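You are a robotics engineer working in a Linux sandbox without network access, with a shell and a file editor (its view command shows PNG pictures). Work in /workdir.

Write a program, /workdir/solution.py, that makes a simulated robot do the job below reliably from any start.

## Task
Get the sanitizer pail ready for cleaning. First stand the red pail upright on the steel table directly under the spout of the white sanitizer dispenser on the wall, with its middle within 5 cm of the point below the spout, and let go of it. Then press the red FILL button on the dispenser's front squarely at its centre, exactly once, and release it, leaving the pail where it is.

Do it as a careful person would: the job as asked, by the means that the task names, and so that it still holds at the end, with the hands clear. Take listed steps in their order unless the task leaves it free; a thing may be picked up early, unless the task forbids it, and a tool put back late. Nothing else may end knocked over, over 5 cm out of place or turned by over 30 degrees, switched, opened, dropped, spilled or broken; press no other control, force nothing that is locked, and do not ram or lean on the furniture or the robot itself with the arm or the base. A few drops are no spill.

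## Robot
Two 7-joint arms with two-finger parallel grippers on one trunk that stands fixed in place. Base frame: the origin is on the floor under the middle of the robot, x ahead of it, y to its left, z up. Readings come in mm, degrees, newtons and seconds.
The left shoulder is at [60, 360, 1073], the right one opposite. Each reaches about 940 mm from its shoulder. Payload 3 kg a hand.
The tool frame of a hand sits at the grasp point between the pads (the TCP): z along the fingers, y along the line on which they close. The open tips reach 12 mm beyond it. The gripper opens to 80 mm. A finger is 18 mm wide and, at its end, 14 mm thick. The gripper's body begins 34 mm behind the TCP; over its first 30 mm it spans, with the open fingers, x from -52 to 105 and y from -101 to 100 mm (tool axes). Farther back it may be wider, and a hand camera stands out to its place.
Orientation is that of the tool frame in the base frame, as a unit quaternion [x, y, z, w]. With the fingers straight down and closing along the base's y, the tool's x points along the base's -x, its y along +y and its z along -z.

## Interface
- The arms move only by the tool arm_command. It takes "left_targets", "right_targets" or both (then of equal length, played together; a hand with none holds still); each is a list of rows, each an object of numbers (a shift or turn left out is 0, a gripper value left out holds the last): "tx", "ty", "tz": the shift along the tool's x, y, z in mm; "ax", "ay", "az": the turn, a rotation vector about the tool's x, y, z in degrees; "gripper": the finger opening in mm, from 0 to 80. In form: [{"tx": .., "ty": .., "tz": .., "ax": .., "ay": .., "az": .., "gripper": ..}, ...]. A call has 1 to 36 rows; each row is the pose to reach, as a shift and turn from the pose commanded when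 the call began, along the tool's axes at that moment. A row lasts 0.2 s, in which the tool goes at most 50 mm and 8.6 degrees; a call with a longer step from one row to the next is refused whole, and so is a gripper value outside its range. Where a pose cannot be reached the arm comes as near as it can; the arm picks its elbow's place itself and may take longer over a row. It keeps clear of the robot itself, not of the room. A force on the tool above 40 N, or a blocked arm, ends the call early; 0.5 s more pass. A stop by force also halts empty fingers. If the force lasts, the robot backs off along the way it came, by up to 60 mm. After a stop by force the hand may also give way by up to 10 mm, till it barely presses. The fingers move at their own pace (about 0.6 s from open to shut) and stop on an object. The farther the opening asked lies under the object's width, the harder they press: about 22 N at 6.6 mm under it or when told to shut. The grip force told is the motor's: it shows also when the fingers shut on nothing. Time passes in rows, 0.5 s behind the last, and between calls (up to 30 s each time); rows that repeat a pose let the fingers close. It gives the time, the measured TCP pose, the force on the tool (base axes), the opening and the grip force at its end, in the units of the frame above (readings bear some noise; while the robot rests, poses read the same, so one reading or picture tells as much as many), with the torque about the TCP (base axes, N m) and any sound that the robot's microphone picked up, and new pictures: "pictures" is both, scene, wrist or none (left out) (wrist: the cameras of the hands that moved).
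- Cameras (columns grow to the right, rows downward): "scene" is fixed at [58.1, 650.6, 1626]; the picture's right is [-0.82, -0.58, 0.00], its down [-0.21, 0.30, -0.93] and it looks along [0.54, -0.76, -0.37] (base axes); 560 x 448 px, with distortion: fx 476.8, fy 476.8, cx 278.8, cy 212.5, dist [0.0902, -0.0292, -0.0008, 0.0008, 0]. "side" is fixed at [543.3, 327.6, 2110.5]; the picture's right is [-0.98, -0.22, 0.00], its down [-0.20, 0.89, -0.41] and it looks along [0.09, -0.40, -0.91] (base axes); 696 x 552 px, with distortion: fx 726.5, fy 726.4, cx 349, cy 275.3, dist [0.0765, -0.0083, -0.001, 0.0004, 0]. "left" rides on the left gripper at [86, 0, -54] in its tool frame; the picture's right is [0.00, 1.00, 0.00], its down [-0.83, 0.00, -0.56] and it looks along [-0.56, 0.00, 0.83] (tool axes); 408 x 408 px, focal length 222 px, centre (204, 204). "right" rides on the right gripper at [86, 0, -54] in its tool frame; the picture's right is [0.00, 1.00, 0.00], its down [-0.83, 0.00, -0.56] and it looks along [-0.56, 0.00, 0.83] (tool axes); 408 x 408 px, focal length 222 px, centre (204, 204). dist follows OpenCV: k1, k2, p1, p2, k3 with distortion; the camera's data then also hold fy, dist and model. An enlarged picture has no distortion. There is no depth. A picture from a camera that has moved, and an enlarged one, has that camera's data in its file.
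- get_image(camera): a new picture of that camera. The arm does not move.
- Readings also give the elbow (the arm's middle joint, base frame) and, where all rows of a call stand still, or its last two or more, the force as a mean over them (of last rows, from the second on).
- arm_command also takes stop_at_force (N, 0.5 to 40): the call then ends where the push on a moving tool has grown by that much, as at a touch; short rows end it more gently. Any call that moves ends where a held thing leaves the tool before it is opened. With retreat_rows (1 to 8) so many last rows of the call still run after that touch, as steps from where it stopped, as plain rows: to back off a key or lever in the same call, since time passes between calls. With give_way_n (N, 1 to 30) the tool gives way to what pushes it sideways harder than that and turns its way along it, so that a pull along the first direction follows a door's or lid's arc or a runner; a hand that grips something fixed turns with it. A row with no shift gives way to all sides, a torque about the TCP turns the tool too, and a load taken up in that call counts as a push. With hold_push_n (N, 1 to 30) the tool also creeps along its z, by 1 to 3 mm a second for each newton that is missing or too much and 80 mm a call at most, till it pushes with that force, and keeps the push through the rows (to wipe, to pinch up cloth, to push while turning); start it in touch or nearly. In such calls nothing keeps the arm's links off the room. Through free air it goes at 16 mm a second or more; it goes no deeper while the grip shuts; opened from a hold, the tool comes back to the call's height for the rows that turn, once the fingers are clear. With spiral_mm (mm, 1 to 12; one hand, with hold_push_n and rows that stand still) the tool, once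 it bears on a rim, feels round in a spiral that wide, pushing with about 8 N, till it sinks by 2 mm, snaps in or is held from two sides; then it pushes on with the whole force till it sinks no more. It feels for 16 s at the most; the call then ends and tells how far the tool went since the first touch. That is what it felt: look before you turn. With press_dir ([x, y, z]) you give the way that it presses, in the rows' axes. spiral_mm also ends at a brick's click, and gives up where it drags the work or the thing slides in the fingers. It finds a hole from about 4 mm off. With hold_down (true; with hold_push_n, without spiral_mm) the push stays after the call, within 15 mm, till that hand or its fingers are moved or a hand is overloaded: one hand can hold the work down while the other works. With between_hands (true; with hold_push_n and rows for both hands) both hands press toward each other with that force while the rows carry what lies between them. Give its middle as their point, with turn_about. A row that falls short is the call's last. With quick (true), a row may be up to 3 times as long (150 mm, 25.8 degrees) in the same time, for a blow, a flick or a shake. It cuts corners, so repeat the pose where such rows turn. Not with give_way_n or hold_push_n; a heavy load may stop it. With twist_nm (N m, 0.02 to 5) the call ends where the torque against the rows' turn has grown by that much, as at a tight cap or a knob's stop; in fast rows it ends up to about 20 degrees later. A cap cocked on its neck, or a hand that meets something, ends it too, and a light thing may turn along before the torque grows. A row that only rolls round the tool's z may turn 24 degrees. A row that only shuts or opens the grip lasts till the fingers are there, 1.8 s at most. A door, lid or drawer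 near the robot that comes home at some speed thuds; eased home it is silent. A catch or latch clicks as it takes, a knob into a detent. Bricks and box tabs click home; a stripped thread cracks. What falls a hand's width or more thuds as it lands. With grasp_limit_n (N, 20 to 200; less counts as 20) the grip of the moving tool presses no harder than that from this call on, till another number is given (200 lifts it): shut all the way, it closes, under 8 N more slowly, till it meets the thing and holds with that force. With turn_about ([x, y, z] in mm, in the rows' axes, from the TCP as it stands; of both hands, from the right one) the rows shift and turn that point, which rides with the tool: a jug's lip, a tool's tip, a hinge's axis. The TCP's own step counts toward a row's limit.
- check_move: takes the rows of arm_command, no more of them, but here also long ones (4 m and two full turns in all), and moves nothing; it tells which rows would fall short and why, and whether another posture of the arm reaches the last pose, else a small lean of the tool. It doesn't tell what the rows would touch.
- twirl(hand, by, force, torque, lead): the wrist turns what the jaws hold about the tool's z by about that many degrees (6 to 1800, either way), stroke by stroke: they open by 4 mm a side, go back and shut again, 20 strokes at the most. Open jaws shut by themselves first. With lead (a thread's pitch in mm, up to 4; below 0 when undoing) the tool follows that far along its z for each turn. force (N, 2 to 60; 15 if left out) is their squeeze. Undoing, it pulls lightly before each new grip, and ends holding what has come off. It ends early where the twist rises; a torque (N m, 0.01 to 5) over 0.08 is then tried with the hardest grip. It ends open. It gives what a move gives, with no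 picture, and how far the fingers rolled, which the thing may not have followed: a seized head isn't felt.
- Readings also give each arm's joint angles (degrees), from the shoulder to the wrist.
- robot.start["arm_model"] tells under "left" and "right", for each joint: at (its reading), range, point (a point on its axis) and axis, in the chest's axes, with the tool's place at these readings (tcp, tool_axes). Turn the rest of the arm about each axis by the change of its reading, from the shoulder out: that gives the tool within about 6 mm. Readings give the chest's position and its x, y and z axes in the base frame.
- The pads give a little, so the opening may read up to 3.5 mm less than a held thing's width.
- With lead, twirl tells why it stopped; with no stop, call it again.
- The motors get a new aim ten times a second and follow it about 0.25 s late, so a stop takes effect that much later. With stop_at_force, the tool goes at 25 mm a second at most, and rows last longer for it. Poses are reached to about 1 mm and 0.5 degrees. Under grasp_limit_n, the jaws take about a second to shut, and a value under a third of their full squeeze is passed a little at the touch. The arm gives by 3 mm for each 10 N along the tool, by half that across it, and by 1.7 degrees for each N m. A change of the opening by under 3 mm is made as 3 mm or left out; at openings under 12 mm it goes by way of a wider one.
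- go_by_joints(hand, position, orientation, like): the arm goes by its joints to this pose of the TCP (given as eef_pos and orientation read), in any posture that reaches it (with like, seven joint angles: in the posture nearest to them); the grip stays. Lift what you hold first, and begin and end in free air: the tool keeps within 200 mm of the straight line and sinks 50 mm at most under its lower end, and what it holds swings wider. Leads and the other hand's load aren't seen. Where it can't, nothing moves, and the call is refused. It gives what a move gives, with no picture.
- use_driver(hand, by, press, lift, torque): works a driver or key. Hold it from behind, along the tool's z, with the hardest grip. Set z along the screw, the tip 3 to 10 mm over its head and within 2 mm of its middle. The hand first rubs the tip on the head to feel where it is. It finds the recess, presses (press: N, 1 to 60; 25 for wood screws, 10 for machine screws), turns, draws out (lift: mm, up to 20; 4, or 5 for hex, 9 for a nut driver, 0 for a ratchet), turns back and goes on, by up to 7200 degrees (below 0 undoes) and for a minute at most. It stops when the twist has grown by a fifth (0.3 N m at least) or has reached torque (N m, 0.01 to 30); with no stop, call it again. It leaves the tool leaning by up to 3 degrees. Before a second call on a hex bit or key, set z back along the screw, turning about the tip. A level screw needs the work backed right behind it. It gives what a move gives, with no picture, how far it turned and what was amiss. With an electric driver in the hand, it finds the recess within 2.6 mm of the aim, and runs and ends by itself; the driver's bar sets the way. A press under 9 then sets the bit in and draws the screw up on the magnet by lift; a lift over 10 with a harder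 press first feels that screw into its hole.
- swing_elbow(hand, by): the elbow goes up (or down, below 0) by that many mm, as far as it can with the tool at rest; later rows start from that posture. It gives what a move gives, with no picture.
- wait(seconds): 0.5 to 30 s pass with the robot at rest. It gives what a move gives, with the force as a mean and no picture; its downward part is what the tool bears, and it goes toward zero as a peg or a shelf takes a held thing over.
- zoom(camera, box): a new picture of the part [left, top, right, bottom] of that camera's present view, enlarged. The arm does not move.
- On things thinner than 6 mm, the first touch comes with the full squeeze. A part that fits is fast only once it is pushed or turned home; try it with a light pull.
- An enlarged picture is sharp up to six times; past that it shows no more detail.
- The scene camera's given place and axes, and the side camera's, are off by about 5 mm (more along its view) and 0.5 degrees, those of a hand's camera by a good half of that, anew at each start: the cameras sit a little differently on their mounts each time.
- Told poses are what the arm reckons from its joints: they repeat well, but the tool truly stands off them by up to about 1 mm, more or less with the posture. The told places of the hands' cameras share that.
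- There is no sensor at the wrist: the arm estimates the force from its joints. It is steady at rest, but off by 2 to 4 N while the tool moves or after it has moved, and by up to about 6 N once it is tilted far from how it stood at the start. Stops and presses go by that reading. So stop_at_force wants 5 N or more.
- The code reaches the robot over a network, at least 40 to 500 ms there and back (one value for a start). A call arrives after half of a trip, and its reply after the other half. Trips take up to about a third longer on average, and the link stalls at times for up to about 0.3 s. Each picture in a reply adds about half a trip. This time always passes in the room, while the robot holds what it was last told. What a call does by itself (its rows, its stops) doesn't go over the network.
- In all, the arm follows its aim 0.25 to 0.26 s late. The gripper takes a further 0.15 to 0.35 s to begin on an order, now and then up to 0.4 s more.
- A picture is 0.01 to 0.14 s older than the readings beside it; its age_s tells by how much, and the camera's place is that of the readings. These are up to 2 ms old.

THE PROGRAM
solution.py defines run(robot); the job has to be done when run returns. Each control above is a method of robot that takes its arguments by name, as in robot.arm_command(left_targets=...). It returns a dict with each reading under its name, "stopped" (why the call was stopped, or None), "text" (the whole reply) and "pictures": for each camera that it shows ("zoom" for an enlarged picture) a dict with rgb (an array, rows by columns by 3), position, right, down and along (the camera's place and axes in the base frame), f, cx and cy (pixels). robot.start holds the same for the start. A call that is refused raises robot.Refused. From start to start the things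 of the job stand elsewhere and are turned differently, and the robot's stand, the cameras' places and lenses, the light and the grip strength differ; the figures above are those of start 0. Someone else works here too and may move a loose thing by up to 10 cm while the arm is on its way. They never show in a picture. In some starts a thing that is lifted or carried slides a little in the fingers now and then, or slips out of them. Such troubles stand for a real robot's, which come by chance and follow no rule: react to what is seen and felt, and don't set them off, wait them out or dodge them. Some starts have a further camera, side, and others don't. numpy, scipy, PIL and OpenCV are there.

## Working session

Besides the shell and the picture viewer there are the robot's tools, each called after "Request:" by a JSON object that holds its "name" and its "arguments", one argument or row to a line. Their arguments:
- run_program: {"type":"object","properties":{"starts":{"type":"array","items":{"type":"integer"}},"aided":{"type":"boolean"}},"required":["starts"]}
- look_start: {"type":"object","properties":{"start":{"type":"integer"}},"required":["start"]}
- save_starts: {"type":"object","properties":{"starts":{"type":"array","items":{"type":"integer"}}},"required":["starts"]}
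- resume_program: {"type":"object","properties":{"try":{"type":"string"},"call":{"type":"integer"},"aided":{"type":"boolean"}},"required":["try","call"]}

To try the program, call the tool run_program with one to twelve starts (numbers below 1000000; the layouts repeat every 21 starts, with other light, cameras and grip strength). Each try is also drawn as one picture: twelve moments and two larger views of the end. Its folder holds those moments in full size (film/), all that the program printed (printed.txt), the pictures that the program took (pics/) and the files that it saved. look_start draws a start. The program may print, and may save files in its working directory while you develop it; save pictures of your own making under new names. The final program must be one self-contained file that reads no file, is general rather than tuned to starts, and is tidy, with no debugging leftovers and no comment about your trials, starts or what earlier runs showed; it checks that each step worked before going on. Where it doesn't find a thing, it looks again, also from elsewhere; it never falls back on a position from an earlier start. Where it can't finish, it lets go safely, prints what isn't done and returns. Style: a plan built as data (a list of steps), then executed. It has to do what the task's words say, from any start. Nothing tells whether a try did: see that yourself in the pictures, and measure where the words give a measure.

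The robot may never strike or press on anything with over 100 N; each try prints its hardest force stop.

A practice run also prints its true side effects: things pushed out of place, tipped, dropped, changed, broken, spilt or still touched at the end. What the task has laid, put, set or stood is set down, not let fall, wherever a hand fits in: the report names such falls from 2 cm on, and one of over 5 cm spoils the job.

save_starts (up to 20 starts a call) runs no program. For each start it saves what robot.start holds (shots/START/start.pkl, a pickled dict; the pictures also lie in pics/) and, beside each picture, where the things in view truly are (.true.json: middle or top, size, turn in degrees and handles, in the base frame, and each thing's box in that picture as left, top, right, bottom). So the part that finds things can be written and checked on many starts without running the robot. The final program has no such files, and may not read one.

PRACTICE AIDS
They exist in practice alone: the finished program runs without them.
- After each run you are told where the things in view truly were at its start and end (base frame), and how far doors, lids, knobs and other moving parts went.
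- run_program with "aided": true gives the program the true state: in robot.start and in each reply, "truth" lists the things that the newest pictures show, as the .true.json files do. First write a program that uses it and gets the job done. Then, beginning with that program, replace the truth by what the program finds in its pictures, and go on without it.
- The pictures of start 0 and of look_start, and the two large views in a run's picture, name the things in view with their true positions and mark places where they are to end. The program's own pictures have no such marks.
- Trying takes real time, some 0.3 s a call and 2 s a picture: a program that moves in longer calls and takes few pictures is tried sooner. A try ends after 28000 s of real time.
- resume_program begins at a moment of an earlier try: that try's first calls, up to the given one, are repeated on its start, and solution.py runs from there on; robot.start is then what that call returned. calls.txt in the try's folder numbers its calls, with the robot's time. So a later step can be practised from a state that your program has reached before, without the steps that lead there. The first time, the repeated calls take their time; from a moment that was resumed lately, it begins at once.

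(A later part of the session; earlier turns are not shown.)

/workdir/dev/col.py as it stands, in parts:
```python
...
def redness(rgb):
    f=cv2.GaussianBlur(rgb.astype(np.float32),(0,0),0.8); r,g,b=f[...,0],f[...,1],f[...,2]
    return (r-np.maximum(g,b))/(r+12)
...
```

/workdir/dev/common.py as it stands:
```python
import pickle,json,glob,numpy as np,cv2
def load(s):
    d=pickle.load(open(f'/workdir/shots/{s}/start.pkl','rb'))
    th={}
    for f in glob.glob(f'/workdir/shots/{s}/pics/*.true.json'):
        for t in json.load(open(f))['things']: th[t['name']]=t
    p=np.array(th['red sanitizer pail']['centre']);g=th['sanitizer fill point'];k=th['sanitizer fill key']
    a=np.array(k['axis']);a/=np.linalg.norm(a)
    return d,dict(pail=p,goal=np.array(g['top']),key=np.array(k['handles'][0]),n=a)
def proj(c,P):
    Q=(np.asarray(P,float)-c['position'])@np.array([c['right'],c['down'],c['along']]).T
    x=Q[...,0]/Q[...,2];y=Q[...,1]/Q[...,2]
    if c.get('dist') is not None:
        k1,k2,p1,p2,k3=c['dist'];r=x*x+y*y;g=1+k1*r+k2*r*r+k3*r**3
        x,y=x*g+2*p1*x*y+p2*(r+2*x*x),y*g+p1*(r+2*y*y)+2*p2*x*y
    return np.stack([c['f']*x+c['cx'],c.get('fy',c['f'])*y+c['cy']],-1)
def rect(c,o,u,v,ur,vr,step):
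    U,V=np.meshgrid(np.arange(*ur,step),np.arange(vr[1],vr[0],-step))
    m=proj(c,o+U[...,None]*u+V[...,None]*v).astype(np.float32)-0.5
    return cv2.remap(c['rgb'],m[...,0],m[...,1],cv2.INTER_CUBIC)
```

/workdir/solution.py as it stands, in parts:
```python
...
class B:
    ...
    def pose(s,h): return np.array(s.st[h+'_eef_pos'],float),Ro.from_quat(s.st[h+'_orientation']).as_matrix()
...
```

View /workdir/dev/o.png

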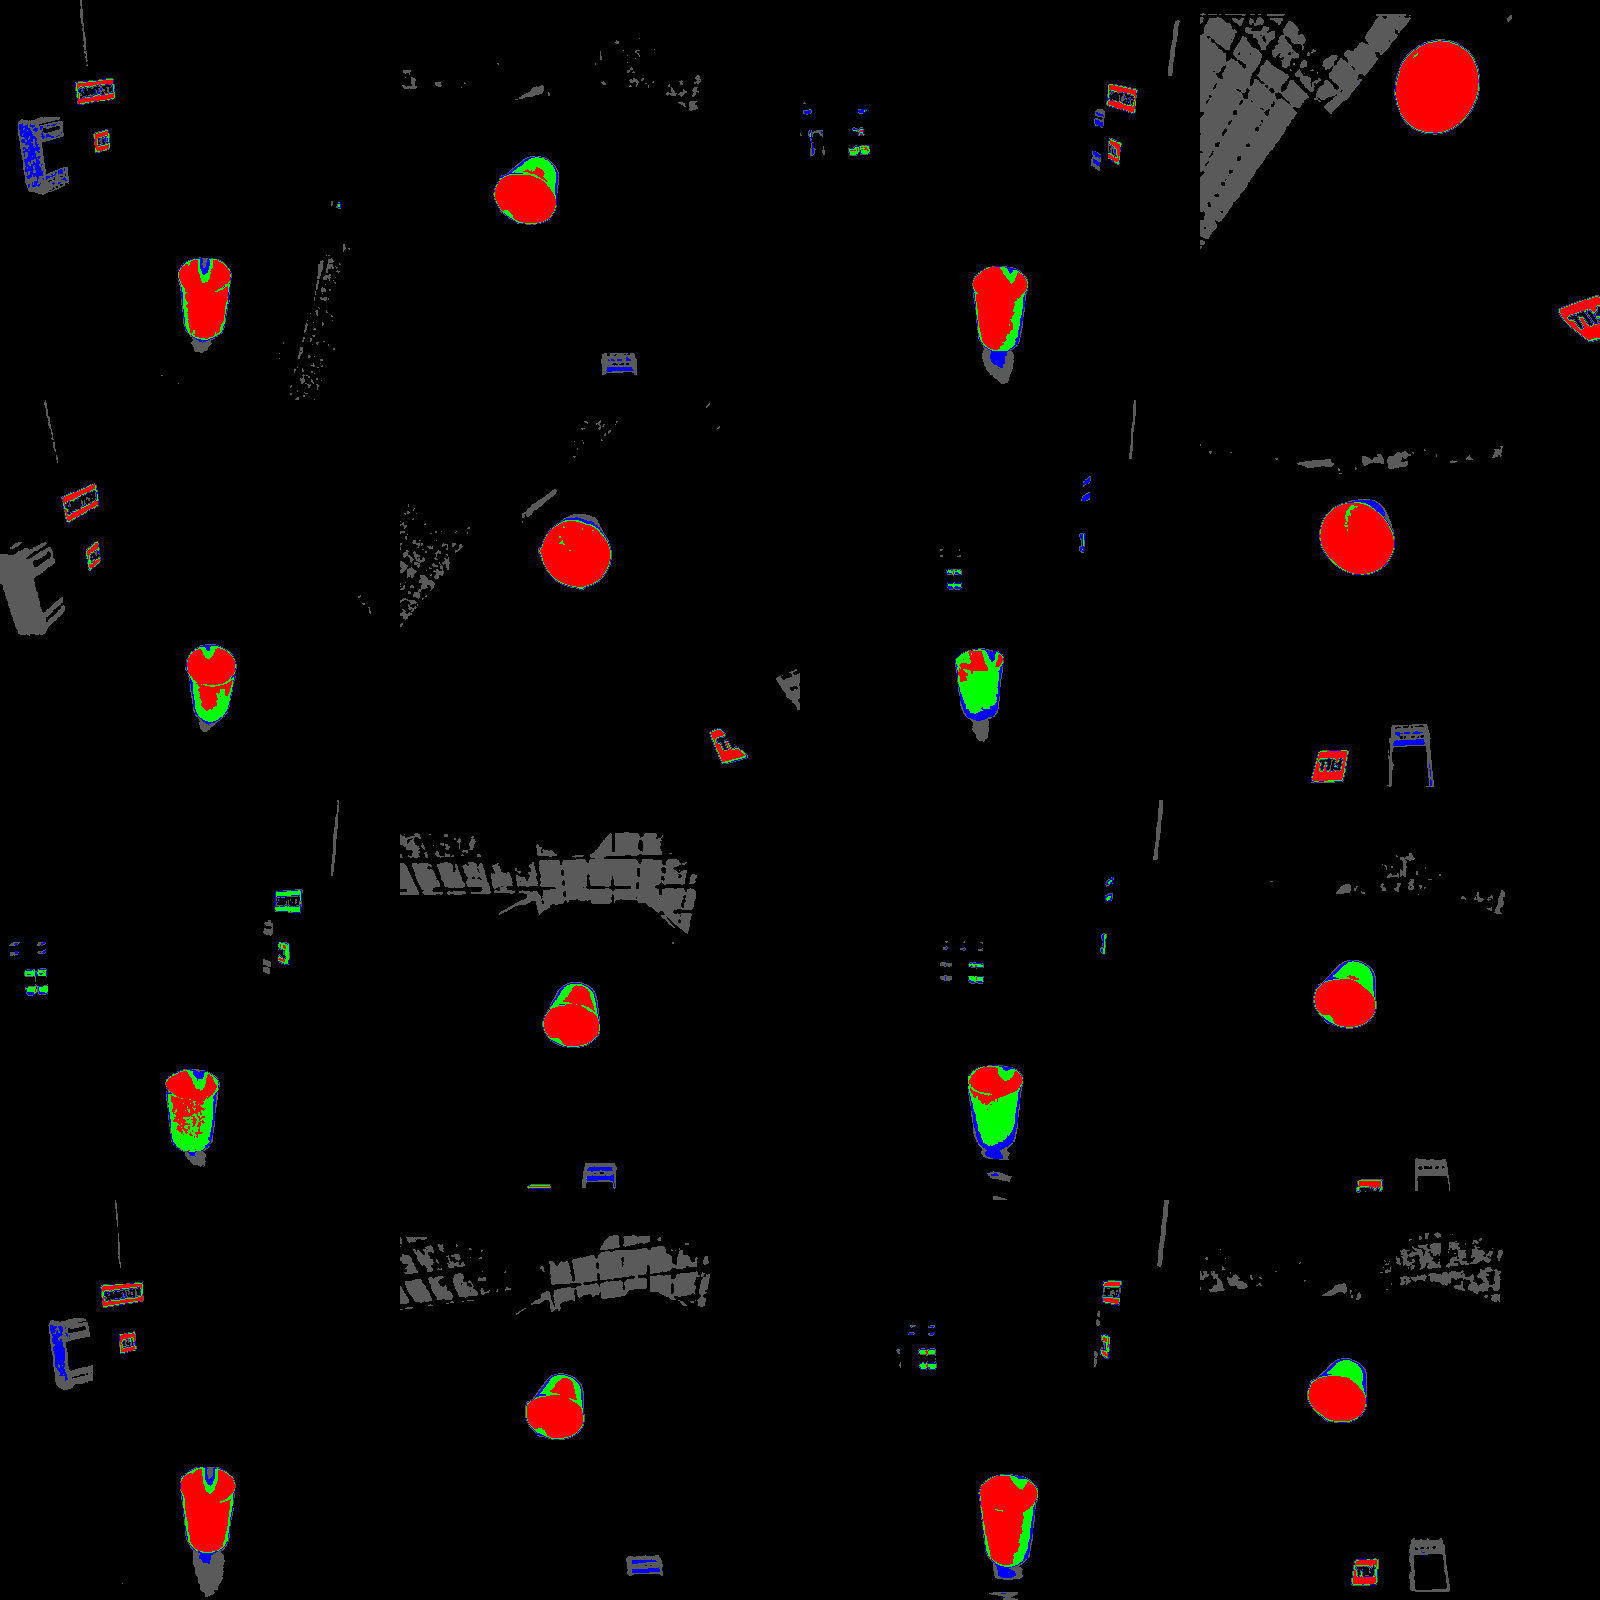

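```bash
cd /workdir/dev; cat > part_vision.py <<'E'
"""Stand the red pail under the sanitizer dispenser's spout, then press FILL once.

The hand nearer to the dispenser works, the other one watches with its camera.
Lengths are in mm, angles in degrees, forces in N, all in the robot's base frame.
"""
import itertools
from dataclasses import dataclass, replace

import cv2
import numpy as np
from scipy.optimize import least_squares
from scipy.spatial.transform import Rotation

UP = np.array([0.0, 0.0, 1.0])


# ---------------------------------------------------------------- geometry

def unit(vector):
    vector = np.asarray(vector, float)
    return vector / np.linalg.norm(vector)


def flat(vector):
    """The level part of a vector."""
    return np.array([vector[0], vector[1], 0.0])


def turn(axis, angle):
    return Rotation.from_rotvec(unit(axis) * angle, degrees=True).as_matrix()


def level(bearing):
    """The level unit vector with this bearing."""
    return np.array([np.cos(np.radians(bearing)), np.sin(np.radians(bearing)), 0.0])


def bearing_of(vector):
    return float(np.degrees(np.arctan2(vector[1], vector[0])))


# ---------------------------------------------------------------- pictures

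RED = 0.47                                   # redness above which a pixel is red plastic
MOUNT_DOUBT = np.array([0.25] * 3 + [2.0] * 3)   # how far a camera may sit off its told pose


class View:
    """A picture with its pinhole camera; `mount` corrects the camera's told pose."""

    def __init__(self, camera, picture, mount):
        self.camera, self.mount = camera, mount
        self.position = np.asarray(picture["position"], float)
        self.axes = np.array([picture["right"], picture["down"], picture["along"]], float)
        self.focal = np.array([picture["f"], picture.get("fy") or picture["f"]], float)
        self.centre = np.array([picture["cx"], picture["cy"]], float) - 0.5
        self.rgb = np.ascontiguousarray(picture["rgb"], np.uint8)
        if picture.get("dist") is not None:
            matrix = np.diag([*self.focal, 1.0])
            matrix[:2, 2] = self.centre
            self.rgb = cv2.undistort(self.rgb, matrix, np.asarray(picture["dist"], float))
        self.size = np.array(self.rgb.shape[1::-1])
        r, g, b = cv2.split(cv2.GaussianBlur(self.rgb.astype(np.float32), (0, 0), 0.7))
        self.redness = (r - np.maximum(g, b) - np.abs(g - b)) / (r + 12)

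    def project(self, points, mount=None):
        mount = self.mount if mount is None else mount
        fix = Rotation.from_rotvec(mount[:3], degrees=True).as_matrix()
        local = (np.asarray(points) - self.position) @ (fix @ self.axes).T + mount[3:]
        return local[..., :2] / np.maximum(local[..., 2:], 1.0) * self.focal + self.centre

    def ray(self, pixel):
        return unit(np.append((pixel - self.centre) / self.focal, 1.0) @ self.axes)

    def mm_per_pixel(self, point):
        return max((point - self.position) @ self.axes[2], 1.0) / self.focal[0]


def sample(image, pixels):
    """The image's values at a two-dimensional array of pixel positions."""
    pixels = pixels.astype(np.float32)
    return cv2.remap(image, pixels[..., 0], pixels[..., 1], cv2.INTER_LINEAR,
                     borderMode=cv2.BORDER_REPLICATE)


@dataclass
class Patch:
    """A red patch in a view: its middle, its area and points on its sharp outer edges."""
    view: View
    middle: np.ndarray
    area: float
    edge: np.ndarray


def red_patches(view, bridge=5):
    """The red patches of a view, largest first; gaps under `bridge` pixels are closed."""
    mask = cv2.morphologyEx((view.redness > RED).astype(np.uint8), cv2.MORPH_CLOSE,
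                            np.ones((bridge, bridge), np.uint8))
    patches = []
    for contour in cv2.findContours(mask, cv2.RETR_EXTERNAL, cv2.CHAIN_APPROX_NONE)[0]:
        hull = cv2.convexHull(contour)
        moments = cv2.moments(hull)
        if moments["m00"] < 40:
            continue
        middle = np.array([moments["m10"], moments["m01"]]) / moments["m00"]
        edge = sharp_edges(view.redness, hull[:, 0].astype(float))
        if len(edge) >= 12:
            patches.append(Patch(view, middle, moments["m00"], edge))
    return sorted(patches, key=lambda patch: -patch.area)


def sharp_edges(redness, hull, count=80):
    """Points near a convex hull at which the redness drops steeply on the way out."""
    ring = np.vstack([hull, hull[:1]])
    way = np.append(0.0, np.cumsum(np.linalg.norm(np.diff(ring, axis=0), axis=1)))
    marks = np.linspace(0, way[-1], count, endpoint=False)
    points = np.stack([np.interp(marks, way, ring[:, i]) for i in (0, 1)], axis=1)
    along = np.roll(points, -1, axis=0) - np.roll(points, 1, axis=0)
    outward = along[:, ::-1] * [1, -1] / np.linalg.norm(along, axis=1, keepdims=True)
    steps = np.arange(-4, 6.01, 0.25)
    profiles = sample(redness, points[:, None] + steps[:, None] * outward[:, None])
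    drops = profiles[:, :-8] - profiles[:, 8:]
    edge = points + steps[4:-4][drops.argmax(axis=1), None] * outward
    steepest = drops.max(axis=1)
    clear_of_border = np.all((edge > 3) & (edge < np.array(redness.shape[::-1]) - 4), axis=1)
    return edge[clear_of_border & (steepest > max(0.1, 0.4 * np.percentile(steepest, 80)))]


def misfit(patch, corners, mount=None):
    """How far (mm) a patch's edge lies outside the silhouette of a convex solid."""
    pixels = patch.view.project(corners, mount)
    hull = pixels[cv2.convexHull(pixels.astype(np.float32), returnPoints=False)[:, 0]]
    along = np.roll(hull, -1, axis=0) - hull
    outward = along[:, ::-1] * [1, -1] / (np.linalg.norm(along, axis=1, keepdims=True) + 1e-9)
    outside = (patch.edge @ outward.T - np.sum(hull * outward, axis=1)).max(axis=1)
    return outside * patch.view.mm_per_pixel(corners.mean(axis=0))


def softened(errors, scale):
    """Errors in units of `scale`, flattened so that outliers count for little."""
    return np.sign(errors) * np.sqrt(np.log1p((errors / scale) ** 2))


# ---------------------------------------------------------------- the dispenser

@dataclass
class Dispenser:
    """The dispenser's front: the red FILL key, with the red name plate above it."""
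    key: np.ndarray      # centre of the key's face
    bearing: float       # of the way in which the key is pressed
    sizes: np.ndarray    # key: width, height, depth; plate: width, height, rise over the key

    @property
    def inward(self):
        return level(self.bearing)

    @property
    def leftward(self):
        return level(self.bearing + 90)

    def solids(self):
        """The corners of the key and of the name plate."""
        width, height, depth, plate_width, plate_height, rise = self.sizes
        box = np.array(list(itertools.product((0, 1), (-0.5, 0.5), (-0.5, 0.5))))
        axes = np.array([self.inward, self.leftward, UP])
        plate = box[4:] * [depth, plate_width, plate_height] + [0, 0, rise]
        return self.key + box * [depth, width, height] @ axes, self.key + plate @ axes


FRONT_SIZES = np.array([58.0, 50.0, 10.0, 150.0, 50.0, 115.0])    # first guess


def fit_dispenser(guess, sightings, mounts=None):
    """Fits the front to (key patch, plate patch) pairs; gives it and its typical misfit.

    With `mounts`, the sizes and the cameras' mounts are fitted too, the latter in place.
    """
    cameras = sorted({key.view.camera for key, _ in sightings}) if mounts else []

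    def unpack(x):
        front = Dispenser(x[:3], x[3], x[4:10] if mounts else guess.sizes)
        return front, dict(zip(cameras, x[10:].reshape(-1, 6)))

    def errors(x):
        front, fitted = unpack(x)
        return np.concatenate([misfit(patch, solid, fitted.get(patch.view.camera))
                               for pair in sightings for patch, solid in zip(pair, front.solids())])

    def cost(x, scale):
        terms = [0.4 * softened(errors(x), scale)]
        if mounts:
            terms += [(x[4:10] - FRONT_SIZES) / 5.0, (x[10:].reshape(-1, 6) / MOUNT_DOUBT).ravel()]
        return np.concatenate(terms)

    x = np.append(guess.key, guess.bearing)
    if mounts:
        x = np.concatenate([x, guess.sizes] + [mounts[camera] for camera in cameras])
    for scale in (8.0, 1.0):
        x = least_squares(cost, x, args=(scale,), max_nfev=25, ftol=1e-4).x
    front, fitted = unpack(x)
    for camera, mount in fitted.items():
        mounts[camera][:] = mount
    return front, float(np.percentile(np.abs(errors(x)), 75))


def sight_dispenser(view, near=None):
    """Finds the key and plate in one view; gives the front and the two patches, or None."""
    best, least = None, 4.0
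    patches = red_patches(view)[:8]
    for key, plate in itertools.permutations(patches, 2):
        to_key, to_plate = view.ray(key.middle), view.ray(plate.middle)
        rise = to_plate[2] / np.hypot(*to_plate[:2]) - to_key[2] / np.hypot(*to_key[:2])
        if rise < 0.05 or not 0.7 < plate.area / key.area < 6:
            continue
        if np.linalg.norm(unit(flat(to_key)) - unit(flat(to_plate))) > 0.4 * rise:
            continue
        place = view.position + to_key / np.hypot(*to_key[:2]) * FRONT_SIZES[5] / rise
        if near is not None and np.linalg.norm(place - near.key) > 150:
            continue
        bearings = [near.bearing] if near else bearing_of(to_key) + np.array([-35.0, 35.0])
        for bearing in bearings:
            front, error = fit_dispenser(Dispenser(place, bearing, FRONT_SIZES), [(key, plate)])
            if error < least:
                best, least = (front, (key, plate)), error
    return best


# ---------------------------------------------------------------- the pail

@dataclass
class Pail:
    """An upright, tapered pail."""
    top: np.ndarray      # centre of the rim
    sizes: np.ndarray    # rim radius, foot radius, height

    @property
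    def taper(self):
        return float(np.degrees(np.arctan2(self.sizes[0] - self.sizes[1], self.sizes[2])))

    @property
    def middle(self):
        return self.top - UP * self.sizes[2] / 2

    def solid(self):
        rim, foot, height = self.sizes
        return np.vstack([self.top + rim * CIRCLE, self.top - height * UP + foot * CIRCLE])


CIRCLE = np.array([level(bearing) for bearing in range(0, 360, 8)])
PAIL_SIZES = np.array([85.0, 65.0, 140.0])                        # first guess


def fit_pail(guess, patches, size_doubt):
    """Fits the pail to its patches; gives it and the share of each outline that agrees."""
    def cost(x, scale):
        solid = Pail(x[:3], x[3:]).solid()
        return np.concatenate([0.4 * softened(misfit(patch, solid), scale) for patch in patches]
                              + [(x[3:] - guess.sizes) / size_doubt])

    x = np.append(guess.top, guess.sizes)
    for scale in (12.0, 1.5):
        x = least_squares(cost, x, args=(scale,), max_nfev=30, ftol=1e-4).x
    pail = Pail(x[:3], x[3:])
    return pail, [agreement(patch, pail) for patch in patches]


def agreement(patch, pail):
    """The share of the way round the pail's silhouette along which a patch's edge fits it."""
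    limit = max(2.5, 1.2 * patch.view.mm_per_pixel(pail.middle))
    fitting = patch.edge[np.abs(misfit(patch, pail.solid())) < limit]
    spokes = fitting - patch.view.project(pail.middle)
    return len(set(np.floor(np.arctan2(spokes[:, 1], spokes[:, 0]) * 18 / np.pi))) / 36


def sight_pail(view, sizes):
    """Finds the upright pail in one view; gives it and its patch, or None."""
    for patch in red_patches(view, bridge=3)[:3]:
        ray = view.ray(patch.middle)
        spread = np.sqrt(patch.area / np.pi) / view.focal[0] * (ray @ view.axes[2]) ** 1.5
        distance = 1.1 * sizes[0] / spread
        if ray[2] > -0.2 or distance > 1800:
            continue
        guess = Pail(view.position + distance * ray + UP * sizes[2] / 2, sizes)
        pail, (share,) = fit_pail(guess, [patch], 0.1)
        if share >= 0.55:
            return pail, patch
    return None
E
cat > t_vis.py <<'E'
from common import load
from part_vision import *
import time,sys
E={}
for s in range(40):
    d,t=load(s);o=[]
    for c,p in d['pictures'].items():
        v=View(c,p,np.zeros(6));t0=time.time();r=sight_pail(v,PAIL_SIZES);t1=time.time()
        o.append(c+' '+(f"{np.round(r[0].top-t['pail']-70*UP).astype(int)} {agreement(r[1],r[0]):.2f}" if r else 'NONE'))
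        r=sight_dispenser(v)
        if r:o.append(f"K{np.round(r[0].key-t['key']).astype(int)} {r[0].bearing-bearing_of(t['n']):.0f}")
    print(s,*o,f'{t1-t0:.2f} {time.time()-t1:.2f}')
E
python3 t_vis.py
```

```text
0 scene [-3  7  9] 0.94 K[ 13 -16   1] 0 right [-6  4  7] 0.86 left [-7  3  9] 0.94 side [-3 -1 -7] 0.75 K[  6  -9 -22] -0 0.01 0.04
1 scene [-5  9 10] 0.97 K[  7 -13   3] 0 right [-7  5  0] 0.89 left [-9  2  5] 1.00 side [ 1 -4 -5] 0.72 K[ 11 -13 -25] -0 0.01 0.04
2 scene [  1 -11   6] 0.97 K[ 6 22 -3] 0 right [-8  3  9] 0.83 left [ 2 -2 10] 0.97 side [-2 -1 -5] 1.00 K[  3   2 -11] 0 0.01 0.04
3 scene [  2 -10   4] 0.97 K[-9 16 -6] -0 right [-3 -8  3] 0.58 left [ 1 -1 -2] 1.00 side [-2 -2 -9] 0.56 K[  1  13 -25] 0 0.01 0.03
4 scene [-7 26 -1] 0.92 K[ 11  -3 -15] 0 right [-8 -1 10] 0.89 left [-7  6 13] 0.94 side [ 8 -1 -2] 1.00 K[ 17  13 -36] 0 0.01 0.03
5 scene [-2 10  1] 0.97 K[10 -7 -5] 1 right [-5 -2  4] 0.89 left [-7  5  5] 0.97 side [  4   4 -13] 0.75 0.01 0.00
6 scene [-5 27  0] 0.89 K[ 17  -8 -12] 1 right [-2 -6  6] 0.94 left [-6  9 10] 0.89 side [ 3 -2 -8] 1.00 K[ 12   4 -38] 0 0.01 0.03
7 scene [-15   8  11] 0.89 K[ 9 -2 -1] 0 right NONE left [ 1  1 -3] 0.72 side [-2  1 -2] 0.69 K[  3  22 -27] -0 0.01 0.03
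8 scene [-5  7  3] 0.92 K[ 11 -11  -5] 1 right [-4 -2  5] 0.97 left [3 3 7] 0.94 side [ -6  -7 -13] 0.75 K[  0  -8 -33] 0 0.01 0.03
9 scene [  1 -10   3] 0.86 right [ 5  4 -9] 0.69 left [ 2 -3 -6] 0.75 side [-1 10 -4] 0.81 0.01 0.00
10 scene [ -2 -18  -7] 0.97 K[  6  12 -13] -0 right [-8 -3  6] 0.94 left [-14   5   8] 1.00 side [ 0 -3 -8] 0.89 0.01 0.00
11 scene [-7 18 10] 0.97 K[9 3 2] 1 right [-14   1  14] 0.97 left [-7  3 11] 1.00 side [  4  -1 -16] 1.00 K[ 13   5 -40] 0 0.01 0.05
12 scene [-13  -3  18] 0.94 K[ 5 -6 11] 2 right [-5  1  2] 0.97 left [-1  5  1] 0.97 side [-3  2 -5] 1.00 K[-1  1 -8] -0 0.01 0.03
13 scene [ -8 -20   5] 0.86 right [-9 -6  7] 0.83 left [-10   2  10] 0.94 side [-2 -2 -7] 1.00 K[  7   6 -30] 1 0.01 0.03
14 scene [  5 -17  23] 0.92 K[25 13 14] -1 right [-7  1  3] 0.78 left [-10  -1   3] 0.94 side [-3  0 -3] 1.00 K[  2   3 -18] 0 0.01 0.04
15 scene [  1 -16   4] 0.97 K[15  1 -2] -2 right [-4 -1  5] 0.89 left [-9  7 10] 0.75 side [ 6  4 -7] 0.94 K[ 14   9 -38] -0 0.01 0.04
16 scene [  5 -19  -4] 0.94 K[ 6  5 -7] -1 right [-9  3  3] 0.97 left [-8  1  7] 1.00 side [ -4  -6 -13] 0.75 K[  4  -7 -16] -0 0.01 0.03
17 scene [-19   6   7] 0.97 K[  7 -11  -7] 0 right [-10  -6   9] 0.94 left [-7  3  5] 0.94 side [ -2  -9 -11] 1.00 K[  4  -8 -29] 0 0.01 0.03
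18 scene [-17  16   5] 0.83 right NONE left [-6 -6  9] 0.89 side [-3 -7  6] 0.58 K[ -2  15 -18] -0 0.02 0.03
19 scene [ 10 -13   8] 0.89 K[15 17  4] -0 right [-5 -5  1] 0.78 left [-7  3 10] 0.97 side [-1  1 -6] 1.00 K[  9   9 -29] 0 0.01 0.03
20 scene [12  0 10] 0.86 right [-3 -7  6] 0.86 left [ 0 -4  8] 0.83 side [-1  1 -7] 1.00 K[  5  11 -22] -0 0.01 0.03
21 scene [ -7 -24   6] 0.89 K[  6 -11  -3] -2 right [ 1 -4  2] 0.94 left [-8  4  6] 0.92 side [  2  -4 -10] 0.75 K[ 13 -14 -27] -0 0.01 0.03
22 scene [-1 -8  8] 0.94 K[ 9 20 -3] -0 right [-7  0  8] 0.83 left [-8  3  7] 0.97 side [  2  -5 -11] 0.92 K[ 10 -10 -46] 0 0.01 0.03
23 scene [-3  8  4] 1.00 K[ 14 -12  -5] 1 right [-6 -1  4] 0.83 left [-2  3 11] 0.94 side [5 7 0] 1.00 K[  9   3 -10] -0 0.01 0.03
24 scene [  1 -23   7] 0.97 right NONE left [-1  3 -1] 0.75 side [  0   3 -11] 0.58 K[ 123 -801  795] 162 0.01 0.03
25 scene [ -4 -14   1] 0.92 right [-10  -1   5] 0.89 left [-5 -2  3] 0.92 side [ -1   3 -12] 1.00 K[  8   9 -33] 0 0.01 0.03
26 scene [-3 11  9] 0.97 K[ 11 -11   3] 0 right [-9 -4  8] 0.86 left [-8  2  6] 0.89 side [ 3  5 -4] 0.92 K[ 14  16 -35] -0 0.01 0.03
27 scene [-2 14  8] 0.92 K[ 8 -2 -2] 2 right [-6  1  2] 0.86 left [-10  -1   7] 0.89 side [ 1 -4 -1] 0.97 K[  6   3 -33] 0 0.01 0.03
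28 scene [8 2 3] 0.83 right [-2 -9  3] 0.94 left [ 5  1 -2] 0.78 side [-5  6 -1] 1.00 K[  1  12 -20] -0 0.01 0.04
29 scene [  7 -19   9] 0.97 right [ 0 -5  3] 0.89 left [-6  1  6] 0.97 side [ -6  -1 -18] 0.78 0.01 0.00
30 scene [-4 -8  9] 1.00 K[12 10 -1] -1 right [ 3  4 -9] 0.67 left [ 5 -3 -6] 0.72 side [ 7  1 -4] 0.69 K[14  1 -6] -0 0.01 0.03
31 scene [-7 -5  6] 1.00 K[ 4 17  0] -0 right [-6  2  3] 0.97 left [-9  1 12] 1.00 side [-1  8 -1] 0.67 K[ 13  14 -15] 1 0.01 0.03
32 scene [ -7 -19  -9] 0.86 right [-2 -6  4] 1.00 left [-4 -2 10] 0.97 side [  3   8 -12] 1.00 K[ 12   8 -21] -0 0.01 0.03
33 scene [ -5 -17   9] 1.00 right NONE left [-11  -1   7] 0.97 side [ -4  -6 -10] 1.00 0.01 0.00
34 scene [ 8 -1 14] 1.00 right [-5 -2  7] 0.92 left [-13   5   1] 0.97 side [-7  1 -6] 1.00 K[-6  2 -4] 0 0.01 0.02
35 scene [  6 -11   8] 0.86 right [-12  -3   5] 0.86 left [-4 -2  7] 0.92 side [-3  2 -7] 0.81 0.01 0.00
36 scene [10 -6 13] 0.86 right [-2  1 -5] 0.64 left [-6  1  7] 0.78 side [-4  1 -5] 0.89 K[  2   0 -22] -0 0.01 0.04
37 scene [ -2 -15   9] 0.94 right [-5 -5  3] 0.97 left [-8  1  5] 1.00 side [-3 -6 -3] 1.00 K[ -2  -6 -12] -0 0.01 0.03
38 scene [ -3 -19   6] 0.94 K[ 3 11 -1] -0 right [ 2 -5  9] 0.97 left [ 3 -6  4] 0.97 side [  1  -6 -12] 0.86 K[ 10  -9 -41] 0 0.01 0.03
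39 scene [-11   4  11] 0.92 K[ 5 -9  1] 1 right NONE left [ 1 -3 -4] 0.78 side [-1  0 -6] 0.86 0.01 0.00
```

```bash
cd /workdir/dev; python3 - <<'E'
s=open('part_vision.py').read()
# one agreement measure for all solids
old=s[s.index('def agreement(patch, pail):'):s.index('def sight_pail(')]
s=s.replace(old,'')
s=s.replace('''def softened(errors, scale):''','''def agreement(patch, corners):
    """The share of the way round a solid's silhouette along which a patch's edge fits it."""
    middle = corners.mean(axis=0)
    limit = max(3.0, 1.2 * patch.view.mm_per_pixel(middle))
    pixels = patch.view.project(corners)
    spokes = patch.edge[np.abs(misfit(patch, corners)) < limit] - pixels.mean(axis=0)
    spokes = spokes @ np.linalg.inv(np.linalg.cholesky(np.cov(pixels.T) + np.eye(2))).T
    return len(set(np.floor(np.arctan2(spokes[:, 1], spokes[:, 0]) * 15 / np.pi))) / 30


def softened(errors, scale):''')
s=s.replace("[agreement(patch, pail) for patch in patches]","min(agreement(patch, pail.solid()) for patch in patches)").replace("pail, (share,) =","pail, share =")
s=s.replace("gives it and the share of each outline that agrees","gives it and the least agreement among them")
s=s.replace("    return front, float(np.percentile(np.abs(errors(x)), 75))","    return front, min(agreement(patch, solid)\n                      for pair in sightings for patch, solid in zip(pair, front.solids()))")
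s=s.replace("gives it and its typical misfit.","gives it and their least agreement.")
s=s.replace("best, least = None, 4.0","best, most = None, 0.55").replace("front, error = fit_d","front, share = fit_d").replace("""if error < least:
                best, least = (front, (key, plate)), error""","""if share > most:
                best, most = (front, (key, plate)), share""")
s=s.replace("""        if near is not None and np.linalg.norm(place - near.key) > 150:
            continue
""","""        if np.linalg.norm(place - view.position) > 1500:
            continue
        if near is not None and np.linalg.norm(place - near.key) > 150:
            continue
""")
s=s.replace('''# ---------------------------------------------------------------- the pail
''','''SPOUT_RADIUS = 7.0


def tube_end_scores(view, points):
    """For each point: how much it looks like the lower end of a hanging tube in this view."""
    middle = points.mean(axis=0)
    normal = unit(flat(middle - view.position))
    across = np.cross(UP, normal)
    half = 220
    rows, columns = np.mgrid[-half:half, -half:half]
    board = sample(view.rgb, view.project(middle + columns[..., None] * across
                                          - rows[..., None] * UP))
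    board = cv2.medianBlur(board, 5).astype(np.float32)
    r, g, b = cv2.split(np.log(board + 20))
    shades = cv2.merge([(r + g + b) / 3, 2 * (b - r)])

    def moved(image, right, down):
        return np.roll(image, (-down, -right), axis=(0, 1))

    def contrast(one, other):
        return np.linalg.norm(one - other, axis=-1)

    radius = int(SPOUT_RADIUS)
    strip = cv2.blur(shades, (3, 21))
    flanks = [cv2.dilate(contrast(moved(strip, side * (radius - 3), 0),
                                  moved(strip, side * (radius + 3), 0)), np.ones((1, 3)))
              for side in (-1, 1)]
    tube = np.sqrt(flanks[0] * flanks[1])
    cap = cv2.blur(shades, (2 * radius - 3, 5))
    end = cv2.dilate(contrast(moved(cap, 0, -5), moved(cap, 0, 5)), np.ones((5, 1)))
    scores = np.cbrt(np.maximum(moved(tube, 0, -14) - moved(tube, 0, 16), 0) ** 2 * end)
    rays = points - view.position
    on_board = rays * ((middle - view.position) @ normal / (rays @ normal))[:, None]
    on_board += view.position - middle
    row = np.clip(np.rint(half - on_board @ UP), 0, 2 * half - 1).astype(int)
    column = np.clip(np.rint(half + on_board @ across), 0, 2 * half - 1).astype(int)
    pixels = view.project(points)
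    in_picture = np.all((pixels > 8) & (pixels < view.size - 8), axis=1)
    return cv2.GaussianBlur(scores, (0, 0), 1.0)[row, column] * in_picture


def sight_spout(dispenser, views):
    """The tip of the spout: the one hanging tube end below the key that all views agree on."""
    grid = np.mgrid[-160:41:2, -30:31:2, -280:-139:2].reshape(3, -1).T
    points = dispenser.key + grid @ np.array([dispenser.inward, dispenser.leftward, UP])
    scores = np.exp(np.mean([np.log(tube_end_scores(view, points) + 0.01) for view in views], 0))
    tip = points[scores.argmax()]
    rival = scores[np.linalg.norm(flat_distance(points, tip), axis=1) > 25].max()
    print('spout',scores.max().round(3),rival.round(3),grid[scores.argmax()])
    return tip if scores.max() > 1.3 * rival else None


# ---------------------------------------------------------------- the pail
'''.replace("flat_distance(points, tip)","(points - tip)[:, :2]"))
open('part_vision.py','w').write(s)
E
cat > t2.py <<'E'
from common import load
from part_vision import *
import pickle,time
np.set_printoptions(precision=1,suppress=True)
log=pickle.load(open('../runs/003_start0/log.pkl','rb'));d,t=load(0)
M={c:np.zeros(6) for c in('left','right','scene')}
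V={};last=None
for i,(nm,r) in enumerate(log[1:]):
    (c,p),=r['pictures'].items()
    if c!='zoom': last=c
    V.setdefault(nm,[]).append(View(last,p,M[last]))
vs=V['watch_zoom']+V['look_zoom']+V['pre']
full=V['watch']+V['look']+V['pre']
S=[sight_dispenser(v) for v in full+vs]
print([s and (s[0].key-t['key'],round(s[0].bearing,1)) for s in S])
t0=time.time();f,a=fit_dispenser(S[0][0],[s[1] for s in S if s],M);print(f,a,M,time.time()-t0)
t0=time.time();tip=sight_spout(f,vs[:3]);print(tip,t['goal'],time.time()-t0)
ps=[sight_pail(v,PAIL_SIZES) for v in V['watchpail_zoom']+V['hover']+V['hover_zoom']]
print([p and p[0].top for p in ps]);print(fit_pail(ps[0][0],[p[1] for p in ps],5.0))
ps=[sight_pail(v,PAIL_SIZES) for v in V['placed_zoom']]
print([p and p[0].top for p in ps]);print(fit_pail(ps[0][0],[p[1] for p in ps],5.0))
E
python3 t2.py
```

```text
[(array([ 7.7, 11.2,  0.5]), np.float64(0.2)), (array([ 0.1, -2. ,  2.1]), np.float64(2.6)), (array([ 1.4, -0.7,  2.3]), np.float64(1.3)), (array([-2.7, -0.5,  1.9]), np.float64(1.9)), (array([0.2, 5.6, 1.4]), np.float64(1.5)), (array([-0.9, -1.3,  1.8]), np.float64(2.1)), (array([-0.7, -0.2,  2.7]), np.float64(2.1)), (array([-2.7, -0.5,  1.9]), np.float64(1.9))]
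Dispenser(key=array([ 858.5,    8.9, 1361. ]), bearing=np.float64(1.8809638237081245), sizes=array([ 58.6,  48.3,   7.3, 148.6,  48.5, 114.9])) 0.9666666666666667 {'left': array([-0. , -0. , -0. , -1.2,  0.6, -0.8]), 'right': array([-0. ,  0.2,  0.2,  1.3,  0.2,  0.5]), 'scene': array([0., 0., 0., 0., 0., 0.])} 0.24368500709533691
spout 0.139 0.093 [ -82    0 -216]
[ 776.5    6.2 1145. ] [778.   6. 900.] 0.3394179344177246
[array([ 555.7,   -5.3, 1046.9]), array([ 558.4,    2. , 1042.1]), array([ 559.4,    1.5, 1041.8])]
(Pail(top=array([ 561.1,    0.1, 1041.2]), sizes=array([ 84.7,  70.1, 139.8])), 0.7333333333333333)
[array([ 768.6,    9.7, 1042.3]), array([ 763.6,    3.1, 1047.8])]
(Pail(top=array([ 773.2,    8.2, 1041.2]), sizes=array([ 84.9,  69.4, 140.2])), 0.7666666666666667)
```

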